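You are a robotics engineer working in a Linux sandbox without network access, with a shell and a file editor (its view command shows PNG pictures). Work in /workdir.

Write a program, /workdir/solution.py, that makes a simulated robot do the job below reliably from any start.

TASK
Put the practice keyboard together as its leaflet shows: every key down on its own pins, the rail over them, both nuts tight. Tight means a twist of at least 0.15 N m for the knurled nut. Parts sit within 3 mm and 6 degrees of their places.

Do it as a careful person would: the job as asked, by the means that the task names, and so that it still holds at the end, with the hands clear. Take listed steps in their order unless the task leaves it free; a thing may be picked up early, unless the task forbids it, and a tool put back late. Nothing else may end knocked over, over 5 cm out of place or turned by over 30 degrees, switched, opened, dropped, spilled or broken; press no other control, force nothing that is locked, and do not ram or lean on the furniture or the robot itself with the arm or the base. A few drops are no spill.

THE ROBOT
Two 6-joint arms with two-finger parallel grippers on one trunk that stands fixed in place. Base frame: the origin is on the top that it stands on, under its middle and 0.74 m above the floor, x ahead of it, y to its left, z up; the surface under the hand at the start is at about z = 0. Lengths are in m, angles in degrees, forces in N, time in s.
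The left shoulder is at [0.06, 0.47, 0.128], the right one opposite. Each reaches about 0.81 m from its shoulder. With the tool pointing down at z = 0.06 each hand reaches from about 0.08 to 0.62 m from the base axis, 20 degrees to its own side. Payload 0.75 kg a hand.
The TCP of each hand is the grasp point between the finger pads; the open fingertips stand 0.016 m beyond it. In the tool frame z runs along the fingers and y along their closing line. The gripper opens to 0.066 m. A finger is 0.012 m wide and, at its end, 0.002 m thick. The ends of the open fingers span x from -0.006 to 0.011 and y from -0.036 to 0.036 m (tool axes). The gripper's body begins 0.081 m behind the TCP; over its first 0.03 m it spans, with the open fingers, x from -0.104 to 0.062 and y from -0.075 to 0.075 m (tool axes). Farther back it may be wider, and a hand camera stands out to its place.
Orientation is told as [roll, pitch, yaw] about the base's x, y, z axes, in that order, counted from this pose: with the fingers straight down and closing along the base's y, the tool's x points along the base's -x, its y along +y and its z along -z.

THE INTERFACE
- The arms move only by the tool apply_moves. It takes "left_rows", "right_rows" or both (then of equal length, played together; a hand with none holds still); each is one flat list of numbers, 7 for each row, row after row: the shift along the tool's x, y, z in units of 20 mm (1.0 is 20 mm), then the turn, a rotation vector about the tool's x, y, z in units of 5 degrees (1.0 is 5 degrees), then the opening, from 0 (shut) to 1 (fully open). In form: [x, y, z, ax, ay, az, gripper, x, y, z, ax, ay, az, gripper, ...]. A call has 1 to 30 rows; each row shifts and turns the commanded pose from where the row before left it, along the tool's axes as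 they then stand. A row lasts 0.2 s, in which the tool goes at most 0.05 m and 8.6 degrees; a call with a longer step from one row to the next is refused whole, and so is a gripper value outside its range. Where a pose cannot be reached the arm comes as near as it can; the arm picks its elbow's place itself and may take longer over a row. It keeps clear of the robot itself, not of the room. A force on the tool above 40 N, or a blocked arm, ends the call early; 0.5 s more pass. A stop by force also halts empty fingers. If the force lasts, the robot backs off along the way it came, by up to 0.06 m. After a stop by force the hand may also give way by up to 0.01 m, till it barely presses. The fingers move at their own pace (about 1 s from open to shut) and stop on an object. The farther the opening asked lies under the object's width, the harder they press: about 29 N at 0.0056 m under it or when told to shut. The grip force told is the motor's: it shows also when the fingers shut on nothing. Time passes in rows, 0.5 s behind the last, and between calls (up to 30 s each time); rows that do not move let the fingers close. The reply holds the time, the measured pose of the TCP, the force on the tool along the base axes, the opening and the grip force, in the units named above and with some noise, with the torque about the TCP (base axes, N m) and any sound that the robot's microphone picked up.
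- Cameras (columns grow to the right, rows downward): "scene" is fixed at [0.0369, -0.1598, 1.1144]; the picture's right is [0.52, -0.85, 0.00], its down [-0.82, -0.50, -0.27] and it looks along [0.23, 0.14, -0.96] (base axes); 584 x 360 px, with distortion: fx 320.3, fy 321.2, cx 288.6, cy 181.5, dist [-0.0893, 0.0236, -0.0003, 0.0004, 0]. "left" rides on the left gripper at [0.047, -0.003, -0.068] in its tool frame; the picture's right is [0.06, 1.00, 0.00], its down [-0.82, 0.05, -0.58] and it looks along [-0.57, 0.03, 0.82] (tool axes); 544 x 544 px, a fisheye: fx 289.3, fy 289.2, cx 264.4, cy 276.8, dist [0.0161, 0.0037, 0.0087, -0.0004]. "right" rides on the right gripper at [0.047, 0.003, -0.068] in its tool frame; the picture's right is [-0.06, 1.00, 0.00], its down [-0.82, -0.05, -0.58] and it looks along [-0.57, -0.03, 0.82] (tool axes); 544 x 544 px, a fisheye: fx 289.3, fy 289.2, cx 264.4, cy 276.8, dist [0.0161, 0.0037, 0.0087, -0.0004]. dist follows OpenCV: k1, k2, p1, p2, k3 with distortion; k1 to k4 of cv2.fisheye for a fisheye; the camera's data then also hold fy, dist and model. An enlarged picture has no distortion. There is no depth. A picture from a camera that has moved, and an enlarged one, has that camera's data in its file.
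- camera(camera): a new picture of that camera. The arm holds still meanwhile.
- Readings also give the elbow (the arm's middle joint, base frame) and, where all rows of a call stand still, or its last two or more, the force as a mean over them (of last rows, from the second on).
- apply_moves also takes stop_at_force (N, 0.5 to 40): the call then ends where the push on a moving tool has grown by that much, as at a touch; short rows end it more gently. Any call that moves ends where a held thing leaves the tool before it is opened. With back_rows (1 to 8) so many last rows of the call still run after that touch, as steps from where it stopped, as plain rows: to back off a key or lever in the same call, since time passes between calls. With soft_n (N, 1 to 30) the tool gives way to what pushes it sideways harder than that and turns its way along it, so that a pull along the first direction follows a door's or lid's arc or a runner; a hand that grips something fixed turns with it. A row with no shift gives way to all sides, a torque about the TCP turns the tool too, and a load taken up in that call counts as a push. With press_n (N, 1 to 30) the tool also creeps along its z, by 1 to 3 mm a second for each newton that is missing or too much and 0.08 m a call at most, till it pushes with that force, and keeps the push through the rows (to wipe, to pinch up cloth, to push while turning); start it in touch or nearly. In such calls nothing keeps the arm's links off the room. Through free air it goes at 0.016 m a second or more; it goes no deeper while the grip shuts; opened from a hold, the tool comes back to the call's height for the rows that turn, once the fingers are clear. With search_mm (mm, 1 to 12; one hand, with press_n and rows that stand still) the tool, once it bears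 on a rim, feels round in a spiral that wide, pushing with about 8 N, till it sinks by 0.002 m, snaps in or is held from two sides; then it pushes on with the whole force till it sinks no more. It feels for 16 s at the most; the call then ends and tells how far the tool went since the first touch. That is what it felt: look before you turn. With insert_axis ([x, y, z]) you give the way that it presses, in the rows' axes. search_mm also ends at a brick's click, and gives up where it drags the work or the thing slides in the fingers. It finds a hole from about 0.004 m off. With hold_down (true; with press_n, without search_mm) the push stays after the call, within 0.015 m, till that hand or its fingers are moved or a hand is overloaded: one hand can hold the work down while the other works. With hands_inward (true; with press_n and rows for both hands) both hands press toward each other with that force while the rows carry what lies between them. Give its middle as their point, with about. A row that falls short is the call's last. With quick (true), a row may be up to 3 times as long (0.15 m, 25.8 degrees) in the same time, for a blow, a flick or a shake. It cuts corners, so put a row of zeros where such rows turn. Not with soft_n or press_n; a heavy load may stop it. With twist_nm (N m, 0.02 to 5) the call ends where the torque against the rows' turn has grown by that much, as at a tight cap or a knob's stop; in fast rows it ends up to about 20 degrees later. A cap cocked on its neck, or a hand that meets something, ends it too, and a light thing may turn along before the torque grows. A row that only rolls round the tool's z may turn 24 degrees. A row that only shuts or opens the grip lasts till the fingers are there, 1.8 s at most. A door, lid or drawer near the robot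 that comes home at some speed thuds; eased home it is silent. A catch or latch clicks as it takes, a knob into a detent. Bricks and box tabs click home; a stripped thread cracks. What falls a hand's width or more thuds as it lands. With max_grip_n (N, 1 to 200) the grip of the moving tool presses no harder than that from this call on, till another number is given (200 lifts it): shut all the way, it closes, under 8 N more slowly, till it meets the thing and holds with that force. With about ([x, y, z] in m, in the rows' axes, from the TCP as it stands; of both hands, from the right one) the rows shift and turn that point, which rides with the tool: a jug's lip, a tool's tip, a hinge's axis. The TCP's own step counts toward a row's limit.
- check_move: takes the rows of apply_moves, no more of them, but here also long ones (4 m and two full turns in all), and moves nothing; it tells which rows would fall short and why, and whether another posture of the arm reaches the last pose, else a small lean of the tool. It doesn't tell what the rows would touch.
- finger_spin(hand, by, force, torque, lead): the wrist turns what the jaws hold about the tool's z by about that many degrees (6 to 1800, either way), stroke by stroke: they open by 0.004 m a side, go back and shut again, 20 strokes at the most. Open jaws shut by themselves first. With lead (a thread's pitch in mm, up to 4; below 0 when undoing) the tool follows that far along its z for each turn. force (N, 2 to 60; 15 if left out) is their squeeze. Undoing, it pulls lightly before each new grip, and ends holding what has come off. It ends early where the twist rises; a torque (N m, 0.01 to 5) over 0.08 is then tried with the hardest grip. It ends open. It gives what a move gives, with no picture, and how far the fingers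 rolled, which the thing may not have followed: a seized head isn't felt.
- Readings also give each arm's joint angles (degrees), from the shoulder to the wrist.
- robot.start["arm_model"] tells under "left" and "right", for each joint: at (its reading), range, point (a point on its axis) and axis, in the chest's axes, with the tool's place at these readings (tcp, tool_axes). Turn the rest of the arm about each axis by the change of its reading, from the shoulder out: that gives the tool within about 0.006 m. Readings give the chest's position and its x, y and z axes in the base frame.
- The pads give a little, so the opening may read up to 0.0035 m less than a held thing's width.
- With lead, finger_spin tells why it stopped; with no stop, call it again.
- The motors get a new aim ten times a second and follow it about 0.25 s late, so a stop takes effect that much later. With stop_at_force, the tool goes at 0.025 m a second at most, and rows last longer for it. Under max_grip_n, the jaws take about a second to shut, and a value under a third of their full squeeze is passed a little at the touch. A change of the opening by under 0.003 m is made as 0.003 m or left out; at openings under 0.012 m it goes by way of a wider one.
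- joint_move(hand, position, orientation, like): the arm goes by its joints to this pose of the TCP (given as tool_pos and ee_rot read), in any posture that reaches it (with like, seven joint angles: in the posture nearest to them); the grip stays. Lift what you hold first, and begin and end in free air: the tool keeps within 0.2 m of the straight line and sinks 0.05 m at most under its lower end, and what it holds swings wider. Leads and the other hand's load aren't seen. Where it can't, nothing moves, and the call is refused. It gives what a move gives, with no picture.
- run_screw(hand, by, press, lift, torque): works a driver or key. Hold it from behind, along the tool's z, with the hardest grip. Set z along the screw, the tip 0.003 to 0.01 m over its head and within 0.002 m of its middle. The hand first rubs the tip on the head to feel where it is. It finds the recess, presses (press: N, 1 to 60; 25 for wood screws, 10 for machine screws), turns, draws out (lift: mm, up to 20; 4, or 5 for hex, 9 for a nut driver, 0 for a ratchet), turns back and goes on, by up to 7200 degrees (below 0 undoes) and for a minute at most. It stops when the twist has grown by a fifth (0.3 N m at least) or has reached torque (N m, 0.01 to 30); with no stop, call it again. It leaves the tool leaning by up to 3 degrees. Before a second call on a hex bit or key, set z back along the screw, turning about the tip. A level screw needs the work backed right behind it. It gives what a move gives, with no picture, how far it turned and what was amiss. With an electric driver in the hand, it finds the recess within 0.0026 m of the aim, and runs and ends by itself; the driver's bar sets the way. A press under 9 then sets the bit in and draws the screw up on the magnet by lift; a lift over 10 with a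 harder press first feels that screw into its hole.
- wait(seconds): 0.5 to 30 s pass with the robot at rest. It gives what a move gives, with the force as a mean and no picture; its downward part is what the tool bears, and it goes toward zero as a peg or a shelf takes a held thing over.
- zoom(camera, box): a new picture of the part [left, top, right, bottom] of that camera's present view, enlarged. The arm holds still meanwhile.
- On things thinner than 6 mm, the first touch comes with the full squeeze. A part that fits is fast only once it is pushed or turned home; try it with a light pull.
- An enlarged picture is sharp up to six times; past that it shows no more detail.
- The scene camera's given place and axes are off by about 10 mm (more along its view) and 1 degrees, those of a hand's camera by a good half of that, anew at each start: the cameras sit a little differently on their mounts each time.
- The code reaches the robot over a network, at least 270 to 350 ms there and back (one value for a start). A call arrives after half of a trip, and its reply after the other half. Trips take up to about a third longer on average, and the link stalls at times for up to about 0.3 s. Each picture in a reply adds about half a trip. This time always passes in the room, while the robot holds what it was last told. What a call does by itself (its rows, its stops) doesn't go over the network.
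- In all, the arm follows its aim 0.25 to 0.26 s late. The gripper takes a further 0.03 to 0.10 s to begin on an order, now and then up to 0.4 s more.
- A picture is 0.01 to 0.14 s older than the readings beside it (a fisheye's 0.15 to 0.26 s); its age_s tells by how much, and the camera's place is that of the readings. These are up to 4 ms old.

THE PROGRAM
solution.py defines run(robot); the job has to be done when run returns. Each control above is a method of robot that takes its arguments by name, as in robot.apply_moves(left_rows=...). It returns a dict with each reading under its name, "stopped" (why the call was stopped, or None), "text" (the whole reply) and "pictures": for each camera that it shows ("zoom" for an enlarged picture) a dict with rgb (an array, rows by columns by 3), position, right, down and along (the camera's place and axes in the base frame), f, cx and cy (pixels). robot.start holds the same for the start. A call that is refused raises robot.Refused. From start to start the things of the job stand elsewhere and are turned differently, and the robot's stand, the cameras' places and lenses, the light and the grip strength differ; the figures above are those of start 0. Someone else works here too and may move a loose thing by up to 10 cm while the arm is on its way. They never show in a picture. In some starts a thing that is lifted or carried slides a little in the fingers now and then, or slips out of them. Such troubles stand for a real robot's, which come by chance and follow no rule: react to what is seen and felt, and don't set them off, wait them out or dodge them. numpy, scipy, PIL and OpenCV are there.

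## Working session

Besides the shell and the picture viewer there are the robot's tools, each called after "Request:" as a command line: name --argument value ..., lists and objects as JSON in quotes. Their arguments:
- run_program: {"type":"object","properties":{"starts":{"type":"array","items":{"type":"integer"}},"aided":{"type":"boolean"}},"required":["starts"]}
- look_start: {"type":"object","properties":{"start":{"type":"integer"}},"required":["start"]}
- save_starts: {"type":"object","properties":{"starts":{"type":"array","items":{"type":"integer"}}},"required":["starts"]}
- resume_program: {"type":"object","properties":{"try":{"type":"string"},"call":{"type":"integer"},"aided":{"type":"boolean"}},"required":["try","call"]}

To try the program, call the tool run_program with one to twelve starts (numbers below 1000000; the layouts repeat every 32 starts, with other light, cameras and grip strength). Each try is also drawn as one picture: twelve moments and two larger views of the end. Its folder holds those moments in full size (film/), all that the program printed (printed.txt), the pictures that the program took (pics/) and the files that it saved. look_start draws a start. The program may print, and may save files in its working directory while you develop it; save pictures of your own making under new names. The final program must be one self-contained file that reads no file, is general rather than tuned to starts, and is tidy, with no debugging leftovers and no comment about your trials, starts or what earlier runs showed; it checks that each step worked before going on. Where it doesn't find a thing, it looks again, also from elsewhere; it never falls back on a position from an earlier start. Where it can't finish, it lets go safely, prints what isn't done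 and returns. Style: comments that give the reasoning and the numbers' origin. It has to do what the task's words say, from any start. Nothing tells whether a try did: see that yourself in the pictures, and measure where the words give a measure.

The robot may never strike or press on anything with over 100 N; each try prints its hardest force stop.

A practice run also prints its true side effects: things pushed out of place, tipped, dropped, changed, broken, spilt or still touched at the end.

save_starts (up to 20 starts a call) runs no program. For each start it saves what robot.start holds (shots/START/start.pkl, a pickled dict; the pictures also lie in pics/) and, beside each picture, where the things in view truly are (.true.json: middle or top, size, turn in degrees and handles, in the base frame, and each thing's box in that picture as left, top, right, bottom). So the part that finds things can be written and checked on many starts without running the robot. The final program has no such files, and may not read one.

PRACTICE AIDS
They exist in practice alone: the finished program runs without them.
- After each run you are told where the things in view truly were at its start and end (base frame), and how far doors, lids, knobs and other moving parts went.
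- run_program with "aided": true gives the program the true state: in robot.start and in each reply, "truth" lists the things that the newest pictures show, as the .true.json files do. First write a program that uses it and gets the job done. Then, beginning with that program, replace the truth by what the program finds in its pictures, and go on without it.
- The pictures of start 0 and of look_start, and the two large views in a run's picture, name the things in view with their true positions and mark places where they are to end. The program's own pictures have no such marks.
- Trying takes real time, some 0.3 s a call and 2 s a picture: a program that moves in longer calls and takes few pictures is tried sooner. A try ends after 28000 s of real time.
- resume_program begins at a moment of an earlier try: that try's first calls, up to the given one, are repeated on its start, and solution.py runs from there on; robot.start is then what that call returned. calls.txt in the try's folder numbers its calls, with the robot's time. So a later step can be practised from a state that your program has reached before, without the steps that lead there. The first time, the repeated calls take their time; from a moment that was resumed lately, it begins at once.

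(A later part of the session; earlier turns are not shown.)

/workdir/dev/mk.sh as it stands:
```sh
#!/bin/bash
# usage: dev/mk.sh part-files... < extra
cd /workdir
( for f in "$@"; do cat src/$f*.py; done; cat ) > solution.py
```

```bash
cd /workdir; cat dev/mock.py; cat dev/x3.py; echo ------; cat dev/x4.py
```

```text
# kinematic stand-in for the robot, only to catch code errors: python3 dev/mock.py LAYOUT [carry:roll ...] [from=N]
import sys,os; sys.path.insert(0,'/workdir/dev')
from lib import *
from lay import layout
exec(compile(open('/workdir/solution.py').read(),'solution.py','exec'))
N=int(sys.argv[1]); DROP=dict(tuple(map(int,a.split(':'))) for a in sys.argv[2:] if ':' in a); FROM=max([int(a[5:]) for a in sys.argv if a.startswith('from=')]+[0])
os.makedirs(f'/tmp/mock{N}',exist_ok=True); os.chdir(f'/tmp/mock{N}'); open('log.txt','w')
class Mock:
    class Refused(Exception): pass
    def __init__(s):
        s.start=Fake(N).start; s.t=0; s.T={}; s.w={}; s.held={}; s.carries=0; s.turned={}; s.cache={}
        for side in SIGN:
            a=Arm(s,side); s.T[side]=forward(side,a.q); s.w[side]=66; s.cache[side]=a.picture_shift
        import lib
        L=[list(lib.true_pose(globals(),k)) for k in layout(N)]; s.things=[l for l in L if l[0]]
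        s.bed=[T for k,T in s.things if k=='bed'][0]
        if sum(k=='nut' for k,_ in s.things)<2: s.things.append(['nut',flat(560,-450,0)])
        for kind,seats in STEPS[:FROM]:
            th=[t for t in s.things if t[0]==kind and t[1][2,3]<5][0]; th[1]=s.bed@seats[0]
        s.card=(Shape([box('ivory',(0,400),(-210,210),(0,0.5))],step=500),flat(max(515,s.bed[0,3]+170),s.bed[1,3],0))
    def reply(s,stop=None,tq=None):
        r=dict(t=round(s.t,1),stopped=stop,text='')
        for side in SIGN:
            T=s.T[side]; r[side+'_tool_pos']=list(T[:3,3]/1000); r[side+'_ee_rot']=list(Rotation.from_matrix((T@turn('y',180))[:3,:3]).as_euler('xyz',degrees=True))
            r[side+'_opening']=s.w[side]/1000; r[side+'_force']=[0,0,0]; r[side+'_ft_torque']=[0,0,tq or 0]; r[side+'_joint angles']=[0]*7
        return r
    def joint_move(s,hand,position,orientation,like): return s.reply()
    def on_stud(s,th): return th[0]=='nut' and min(np.hypot(*(moved(s.bed,[x,STUD_Y,0])-th[1][:3,3])[:2]) for x in (-108,108))<4 and th[1][2,3]<67.5
    def apply_moves(s,twist_nm=None,**kw):
        (key,rows),=kw.items(); side=key[:-5]; rows=np.reshape(rows,(-1,7)); assert len(rows)<=30; s.t+=0.9; tq=0
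        for r in rows:
            assert np.linalg.norm(r[:3])<=2.5 and (np.linalg.norm(r[3:6])*5<=8.6 or abs(r[:5]).max()<1e-6 and abs(r[5])*5<=24) and 0<=r[6]<=1,r
            s.t+=0.2; s.T[side]=T=s.T[side]@nudge(np.r_[r[:3]*20,r[3:6]*5]); want=66*r[6]
            if side in s.held and want>s.w[side]:
                th,_=s.held.pop(side)
                if not any(h[0] is th for h in s.held.values()): s.land(th)
            if side in s.held:
                th,rel=s.held[side]
                if s.on_stud(th):
                    s.turned[id(th)]=s.turned.get(id(th),0)+r[5]*5
                    if s.turned[id(th)]>2160:
                        tq=0.33
                        if twist_nm: return s.reply('twist',tq)
                else: th[1]=T@rel
                if s.carries in DROP and T[2,3]>110:
                    roll=DROP.pop(s.carries); sh=SHAPES[th[0]]; s.held.pop(side); s.w[side]=0; rng=np.random.default_rng(0)
                    for i in range(2000):
                        U=flat(*th[1][:2,3]+rng.normal(0,10+i/10,2),yaw_of(th[1])+rng.normal(0,20))@sh.lie(roll)
                        if min((BED if k=='bed' else SHAPES[k]).distance(moved(inv(V)@U,sh.points[::5])).min() for k,V in s.things if V is not th[1])>10: break
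                    th[1]=U; return s.reply('the held thing left the tool')
            elif want<1:
                s.w[side]=0
                for th in s.things:
                    if th[0]!='bed':
                        line=moved(inv(th[1])@T,[(0,y,12) for y in np.arange(-20,20,0.2)]); inside=SHAPES[th[0]].distance(line)==0
                        if inside.any(): s.w[side]=min(inside.sum()*0.2-0.8,23.5); s.held[side]=th,inv(T)@th[1]; s.carries+=1
            else: s.w[side]=want
        return s.reply(None,tq)
    def land(s,th):
        for kind,seats in STEPS:
            for seat in seats:
                if kind==th[0] and abs(gap(s.bed@seat,th[1])[[0,1,5]]).max()<3 and th[1][2,3]>15: th[1]=s.bed@seat@shift(z=5*(kind=='nut')); return
        p=Part(th[0]); p.pose=th[1]; th[1]=p.at_rest()
    def camera(s,camera):
        s.t+=1; C=s.T[camera]@MOUNT[camera]; p=dict(s.start['pictures'][camera]); p.update(position=list((C[:3,3]+s.cache[camera])/1000),right=C[:3,0],down=C[:3,1],along=C[:3,2])
        a=Arm(s,camera); a.width=s.w[camera]; v=a.view(p); px=np.stack(np.meshgrid(np.arange(544.),np.arange(544.)),-1).reshape(-1,2)
        c=v.expect([(BED if k=='bed' else SHAPES[k],T) for k,T in s.things]+[s.card,(TABLE,np.eye(4))],px)[1]
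        p['rgb']=cv2.GaussianBlur(np.nan_to_num(c,nan=50).reshape(544,544,3).clip(0,255),(0,0),0.7).astype(np.uint8); return dict(pictures={camera:p})
m=Mock()
if FROM:
    def prepare(self):
        self.bed=m.bed; self.feet=np.array([(m.card[1][0,3],y) for y in np.arange(-210,210,6)+m.bed[1,3]])
        for k,T in m.things:
            if k!='bed': [p for p in self.parts if p.kind==k and p.pose is None][0].pose=T
    Job.prepare=prepare
run(m); builtins.print('t',m.t)
_job=Job
def run(robot):
    job=Job(robot); rng=np.random.default_rng(int(abs(robot.start['left_tool_pos'][1])*1e5))
    try:
        job.prepare(); job.save()
        kinds=[NOTES[rng.integers(8)],'nut','sharp',NOTES[rng.integers(8)]][:NDROP]
        for kind in kinds+['rail']:
            TAG[0]=kind
            try:
                C=[(t[0][0],t[0],p) for p in job.loose() if p.kind==kind and (t:=[k for k in job.takes(p) if kind!='rail' or abs(k[2].y)==90])]
                if not C: print('none',kind); continue
                _,(c,arm,g),part=min(C,key=lambda c:c[0])
                print('DROP',kind,arm.side,gs(g),len(LOG))
                job.hold=h=Hold(job,arm,part,g); h.pick()
                if kind=='rail':
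                    print('rail held',tr(arm,part)); arm.lift(50); h.look(); print('rail held',tr(arm,part)); arm.lift(-95); h.release(5); break
                U=shift(*rng.uniform((-25,-25,-10),(5,25,60)))@arm.tool@turn('x',rng.uniform(-35,35))@turn('y',rng.uniform(-15,15))
                if reachable(arm,U) and clearance(moved(U,hand_points(40)),job.feet)>20: arm.go(U,20)
                arm.grip(40); part.pose,h.pose=arm.tool@h.pose,None
                TAG[0]='review '+kind; job.recover(); job.save()
            except Trouble as e:
                print('trouble',kind,e)
                if job.hold: TAG[0]='review '+kind; job.recover()
    except Exception: builtins.print(traceback.format_exc()[-900:])
    finally: pickle.dump(LOG[:150],open('log.pkl','wb')); pickle.dump(CALLS,open('calls.pkl','wb')); pickle.dump(STATES,open('states.pkl','wb')); builtins.print('cpu %.0f'%time.process_time())
NDROP=4
------
# drop on the bed at one stage, take pictures, stop
class Done(Trouble): pass
PLAN={96:0,97:2,98:15,99:4,100:6,101:7,102:9,103:11,104:13,105:14,124:15,107:15,108:5}
_carry=Hold.carry
def carry(self,pose):
    job=self.table; k=sum(p.seat is not None for p in job.parts)
    if k>=K and self.aim is not None:
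        drop(self,pose)
        if k<12:
            for p in job.loose():
                if p.kind in KEYS and p is not self.part and (t:=[t for t in job.takes(p) if t[1] is self.arm and t[0]<1]):
                    h=job.hold=Hold(job,self.arm,p,t[0][2]); h.pick(); drop(h,pose); break
        raise SystemError("done")
    _carry(self,pose)
def drop(h,pose):
    job,arm=h.table,h.arm; rng=np.random.default_rng(len(LOG)); print('DROP',h.part.kind,len(LOG))
    d=arm.tool[:3,3]-(pose@inv(h.pose))[:3,3]; d[2]=0; d*=rng.uniform(0,70)/np.linalg.norm(d)
    _carry(h,shift(*d)@pose@turn('z',rng.uniform(-25,25))); arm.grip(arm.width+5); arm.grip(0)
    TAG[0]='review '+h.part.kind; job.recover(); job.review(job.bed[:3,3],5); job.save()
Hold.carry=carry
_run2=run
def run(robot):
    global K
    K=PLAN.get(START(robot),0); builtins.print('K',K); _run2(robot)
def START(robot):
    b=[k for k in robot.start['truth'] if k['name']=='key bed']
    return min(PLAN,key=lambda s:np.linalg.norm(np.subtract(b[0]['centre'][:2]+[b[0]['yaw']/100],BEDS[s%32]))) if b else 0
BEDS= [[0.305, -0.025, -0.99], [0.243, -0.01, -1.79], [0.317, -0.204, -0.89], [0.325, -0.03, -0.91], [0.313, -0.02, -0.92], [0.287, -0.08, 0.05], [0.302, -0.147, -0.86], [0.326, -0.105, 0.01], [0.317, -0.027, -0.97], [0.309, -0.037, -0.9], [0.272, -0.031, -1.77], [0.3, -0.233, -0.03], [0.32, -0.12, -0.83], [0.321, -0.022, -0.88], [0.329, -0.027, -0.92], [0.252, -0.223, 0.81], [0.366, -0.223, -0.89], [0.302, -0.015, -0.94], [0.286, -0.122, -0.89], [0.241, -0.122, -0.82], [0.321, -0.021, -0.94], [0.327, -0.063, -0.91], [0.327, -0.065, -0.84], [0.298, -0.128, -0.99], [0.34, -0.215, -0.94], [0.291, -0.027, -0.8], [0.316, -0.079, -0.93], [0.317, -0.231, -0.9], [0.323, -0.017, -0.08], [0.247, -0.041, 0.89], [0.335, -0.224, -0.89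], [0.236, -0.108, -0.88]]
_fit_on=Hold.fit_on
def fit_on(self,seat): _fit_on(self,seat@turn('z',(-1)**K*1.4*(K>=9 and self.part.kind in('green','pink'))))
Hold.fit_on=fit_on
```

```bash
cd /workdir; cat dev/x2.py | dev/mk.sh 1 2 3 4 5 6 7 8; (timeout 550 python3 dev/mock.py 3 from=14 1:180 > /tmp/o3.txt 2>&1 &) ; timeout 550 python3 dev/mock.py 4 from=14 1:90 > /tmp/o4.txt 2>&1; sleep 20; cat /tmp/o3.txt; echo; cat /tmp/o4.txt
```

```text
nut: the held thing left the tool @ 3
The keyboard is together and both nuts are tight. @ 55
cpu 211
t 672.8000000000077

nut: the held thing left the tool @ 3
The keyboard is together and both nuts are tight. @ 55
cpu 211
t 666.8000000000067
```

```bash
cd /workdir; grep -v -E "^   (grip|stroke)|^  bed" /tmp/mock3/log.txt | cut -c1-150 | head -70
```

```text
nut right 0/30/0/0 (array([111.8 , -61.41]), 0) t 0.0
  sight 0 0.99 [ 0.06  0.03 -0.19 -0.   -0.01  0.  ] 
  sight 1 1.00 [-0.08 -0.    0.19 -0.01  0.02 -0.  ] 
  down -0.6 -0.2 -1.5
  width 23.5 23.5
  held 2 0.96 1 [ 0.1  -0.21  0.   -0.03 -0.    0.  ]
    TEXT  [-80.72  10.38 -34.58  -0.    22.68 -80.45]
nut: the held thing left the tool
  found nut [ 563.19 -451.18   14.03] -180 180 tilt 180 err -1
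nut right 0/180/30/0 (array([146.25, 113.87]), 70) t 50.9
  sight 6 1.00 [ 0.02 -0.01 -0.15 -0.    0.    0.  ] 
  sight 7 1.00 [-0.03  0.02  0.12  0.    0.   -0.  ] 
  down -0.3 0.5 -0.3
  width 23.5 23.5
  held 8 1.00 1 [ 0.01 -0.5  -0.    0.06 -0.01 -0.  ]
  held 9 1.00 1 [ 0.   -0.    0.    0.01 -0.01  0.  ]
nut left 0/0/0/0 goal t 4.7
  sight 10 0.98 [ 0.06 -0.02 -0.21  0.   -0.01 -0.  ] 
  sight 11 1.00 [-0.04  0.01  0.15 -0.01  0.01 -0.  ] 
  down 0.5 0.1 -0.9
  width 23.5 23.5
  held 12 0.98 1 [ 0.    0.1  -0.04 -0.02  0.    0.  ]
  held 13 0.96 1 [ 0.01  0.   -0.02 -0.01 -0.01 -0.  ]
  held 14 0.97 1 [-0.01 -0.    0.01 -0.01  0.01  0.  ]
  settled [-0.02 -0.09 20.43] 
  pushed [ 0.05 -0.08  4.67]
  held 15 1.00 1 [ 0.32  0.39  0.76  0.02 -0.01  0.  ]
  off [-0.06  0.15  5.35  0.05 -0.07 51.83] [0, 0, 0] 
  SEATED 16 0.96 [-0.2   0.14  5.38  0.08 -0.15 -0.02] 
tighten left 45 -1.0 t 149.0
    TEXT  [   0.    0.   -0.   -0.   -0. -301.]
   twist [0.   0.33 0.33 0.33 0.33 0.33 0.33 0.33 0.33 0.33 0.33 0.33 0.33]
  SEATED 25 0.99 [ 0.12 -0.07  5.12  0.12 -0.08 -0.02] 
FREE nut right 180 2/-90/40/0 14.0 False
  sight 26 1.00 [ 0.25  0.04  0.29 -0.05  0.01  0.  ] 
  sight 27 1.00 [-0.01 -0.02 -0.   -0.04  0.   -0.  ] 
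  down -0.0 -0.0 -0.0
  width 23.5 23.5
  held 28 0.99 1 [-0.05  0.01  0.09  0.08  0.43  0.  ]
  held 29 1.00 1 [ 0.01 -0.    0.08 -0.   -0.    0.  ]
  found nut [ 277.51 -203.82   12.76] -27 90 tilt 94 err -1
FREE nut right 90 0/180/-50/0 14.0 False
  sight 33 1.00 [ 0.65 -0.21  0.33 -0.6  -3.9  -0.  ] 
  sight 34 1.00 [-0.13  0.03 -0.   -0.04 -0.29 -0.33] 
  down -0.3 -0.1 0.3
  width 23.5 23.5
  held 35 1.00 1 [-0.07  0.13 -0.06 -0.   -0.01  0.  ]
  held 36 0.98 1 [ 0.09  0.03  0.26  0.08 -0.47  0.  ]
  found nut [ 337.15 -187.47    0.02] 0 0 tilt 0 err -1
nut right 0/30/0/0 goal t 457.6
  sight 40 0.98 [-0.11 -0.03 -0.3   0.01 -0.01  0.  ] 
  sight 41 1.00 [-0.09 -0.04  0.28 -0.    0.01 -0.  ] 
  down 0.0 0.1 -0.0
  width 23.5 23.5
  held 42 0.99 1 [-0.08  0.08  0.04  0.01 -0.02  0.  ]
  held 43 0.99 1 [-0.01 -0.    0.    0.    0.01  0.  ]
  held 44 0.99 1 [-0.01  0.    0.01  0.01  0.01  0.  ]
  settled [ 0.17  0.31 21.01] 
  pushed [0.23 0.27 5.  ]
  held 45 0.99 1 [ 0.24  0.14  1.27  0.01 -0.06  0.  ]
  off [-0.21  0.36  6.19  0.06 -0.01 45.04] [0, 0, 0] 
  SEATED 46 0.97 [-0.07  0.29  6.06 -0.11 -0.01 -0.02] 
tighten right 46 -1.0 t 512.1
    TEXT  [ -0.  -0.   0.  -0.  -0. -42.]
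   twist [0.   0.33 0.33 0.33 0.33 0.33 0.33 0.33 0.33 0.33 0.33 0.33 0.33]
  SEATED 54 0.97 [-0.13  0.15  6.03 -0.12 -0.    0.02] 
The keyboard is together and both nuts are tight.
```

```bash
cd /workdir; (timeout 400 python3 dev/mock.py 28 > /tmp/o3.txt 2>&1 &) ; timeout 500 python3 dev/mock.py 4 from=12 1:180 > /tmp/o4.txt 2>&1; cat /tmp/o3.txt; grep -E "found|cal " /tmp/mock28/log.txt | cut -c1-100; echo; cat /tmp/o4.txt; grep -v -E "^   (grip|stroke)|^  (bed|held|sight)" /tmp/mock4/log.txt | cut -c1-120 | head -30
```

```text
cal 18 [0.05 0.05 0.11 0.06 0.04 0.02] [322.81 -17.19] -7.964748801111015
  found teal [311.56 151.89   0.  ] -88 0 tilt 0 err -1
  found blue [ 334.75 -197.51    0.  ] -95 0 tilt 0 err -1
  found yellow [220.93 294.45   0.  ] -90 0 tilt 0 err -1
  found green [ 338.13 -430.55    0.  ] -92 0 tilt 0 err -1
  found pink [238.95 247.26   0.  ] -95 0 tilt 0 err -1
  found purple [ 292.87 -379.53    0.  ] -99 0 tilt 0 err -1
  found orange [408.25 454.     0.  ] -98 0 tilt 0 err -1
  found red [ 288.78 -292.64    0.  ] 98 0 tilt 0 err -1
  found sharp [ 304.76 -246.37    0.  ] 86 0 tilt 0 err -1
  found sharp [315.59 201.     0.  ] -87 0 tilt 0 err -1
  found sharp [313.   375.63   0.  ] -86 0 tilt 0 err -1
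  found sharp [ 301.72 -476.67    0.  ] -88 0 tilt 0 err -1
  found sharp [ 580.91 -334.1     0.  ] -174 0 tilt 0 err -1
  found rail [468.11 256.76   0.  ] -5 0 tilt 0 err -1
  found nut [ 417.82 -253.07    0.  ] 0 0 tilt 0 err -1
  found nut [ 559.62 -449.96    0.  ] 0 0 tilt 0 err -1

sharp: the held thing left the tool @ 3
The keyboard is together and both nuts are tight. @ 80
cpu 294
t 860.800000000033
sharp right -20/90/0/0 goal t 0.0
  down -0.3 1.1 -1.1
  width 8.8 10
    TEXT  [-35.91 -23.93  31.47   2.03  -8.47 -33.35]
sharp: the held thing left the tool
  found sharp [ 373.03 -324.65   27.17] 98 180 tilt 175 err -1
FREE sharp right 180 15/90/0/0 14.0 True
  down -0.0 0.1 -0.1
  width 11.0 11.5
  taker 10 0.90 [-0.14 -0.42 -0.09 -0.07 -0.01  0.  ]
  taker 11 1.00 [ 0.1  -0.04  0.02 -0.04 -0.01 -0.04]
  down -0.0 -0.2 -0.4
  width 17.2 18
  found sharp [157.9  -14.04   5.75] 11 90 tilt 90 err -1
FREE sharp left 90 30/90/0/0 14.0 True
  down 0.2 0.3 -0.1
  width 17.2 18
  taker 21 0.73 [ 0.1  -0.55 -2.14 -1.76  0.75 -0.17]
  taker 22 0.68 [-0.14 -0.18  0.45 -0.54  0.4  -0.01]
  down -0.1 -0.1 -0.0
  width 8.8 10
  found sharp [158.88 -15.17   0.11] 2 0 tilt 0 err -1
sharp right -20/90/0/0 goal t 222.1
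  down -0.2 0.7 -0.0
  width 8.8 10
  settled [-0.07 -0.21 28.24] 
  off [-0.03 -0.06 10.36 -0.23  0.04  0.09] [0, 0, 0] 
  SEATED 34 0.76 [-0.3   0.26 -0.64  0.28  0.61 -0.19] 
rail left 0/90/-10/0 goal t 273.4
  down -0.0 0.0 0.0
```

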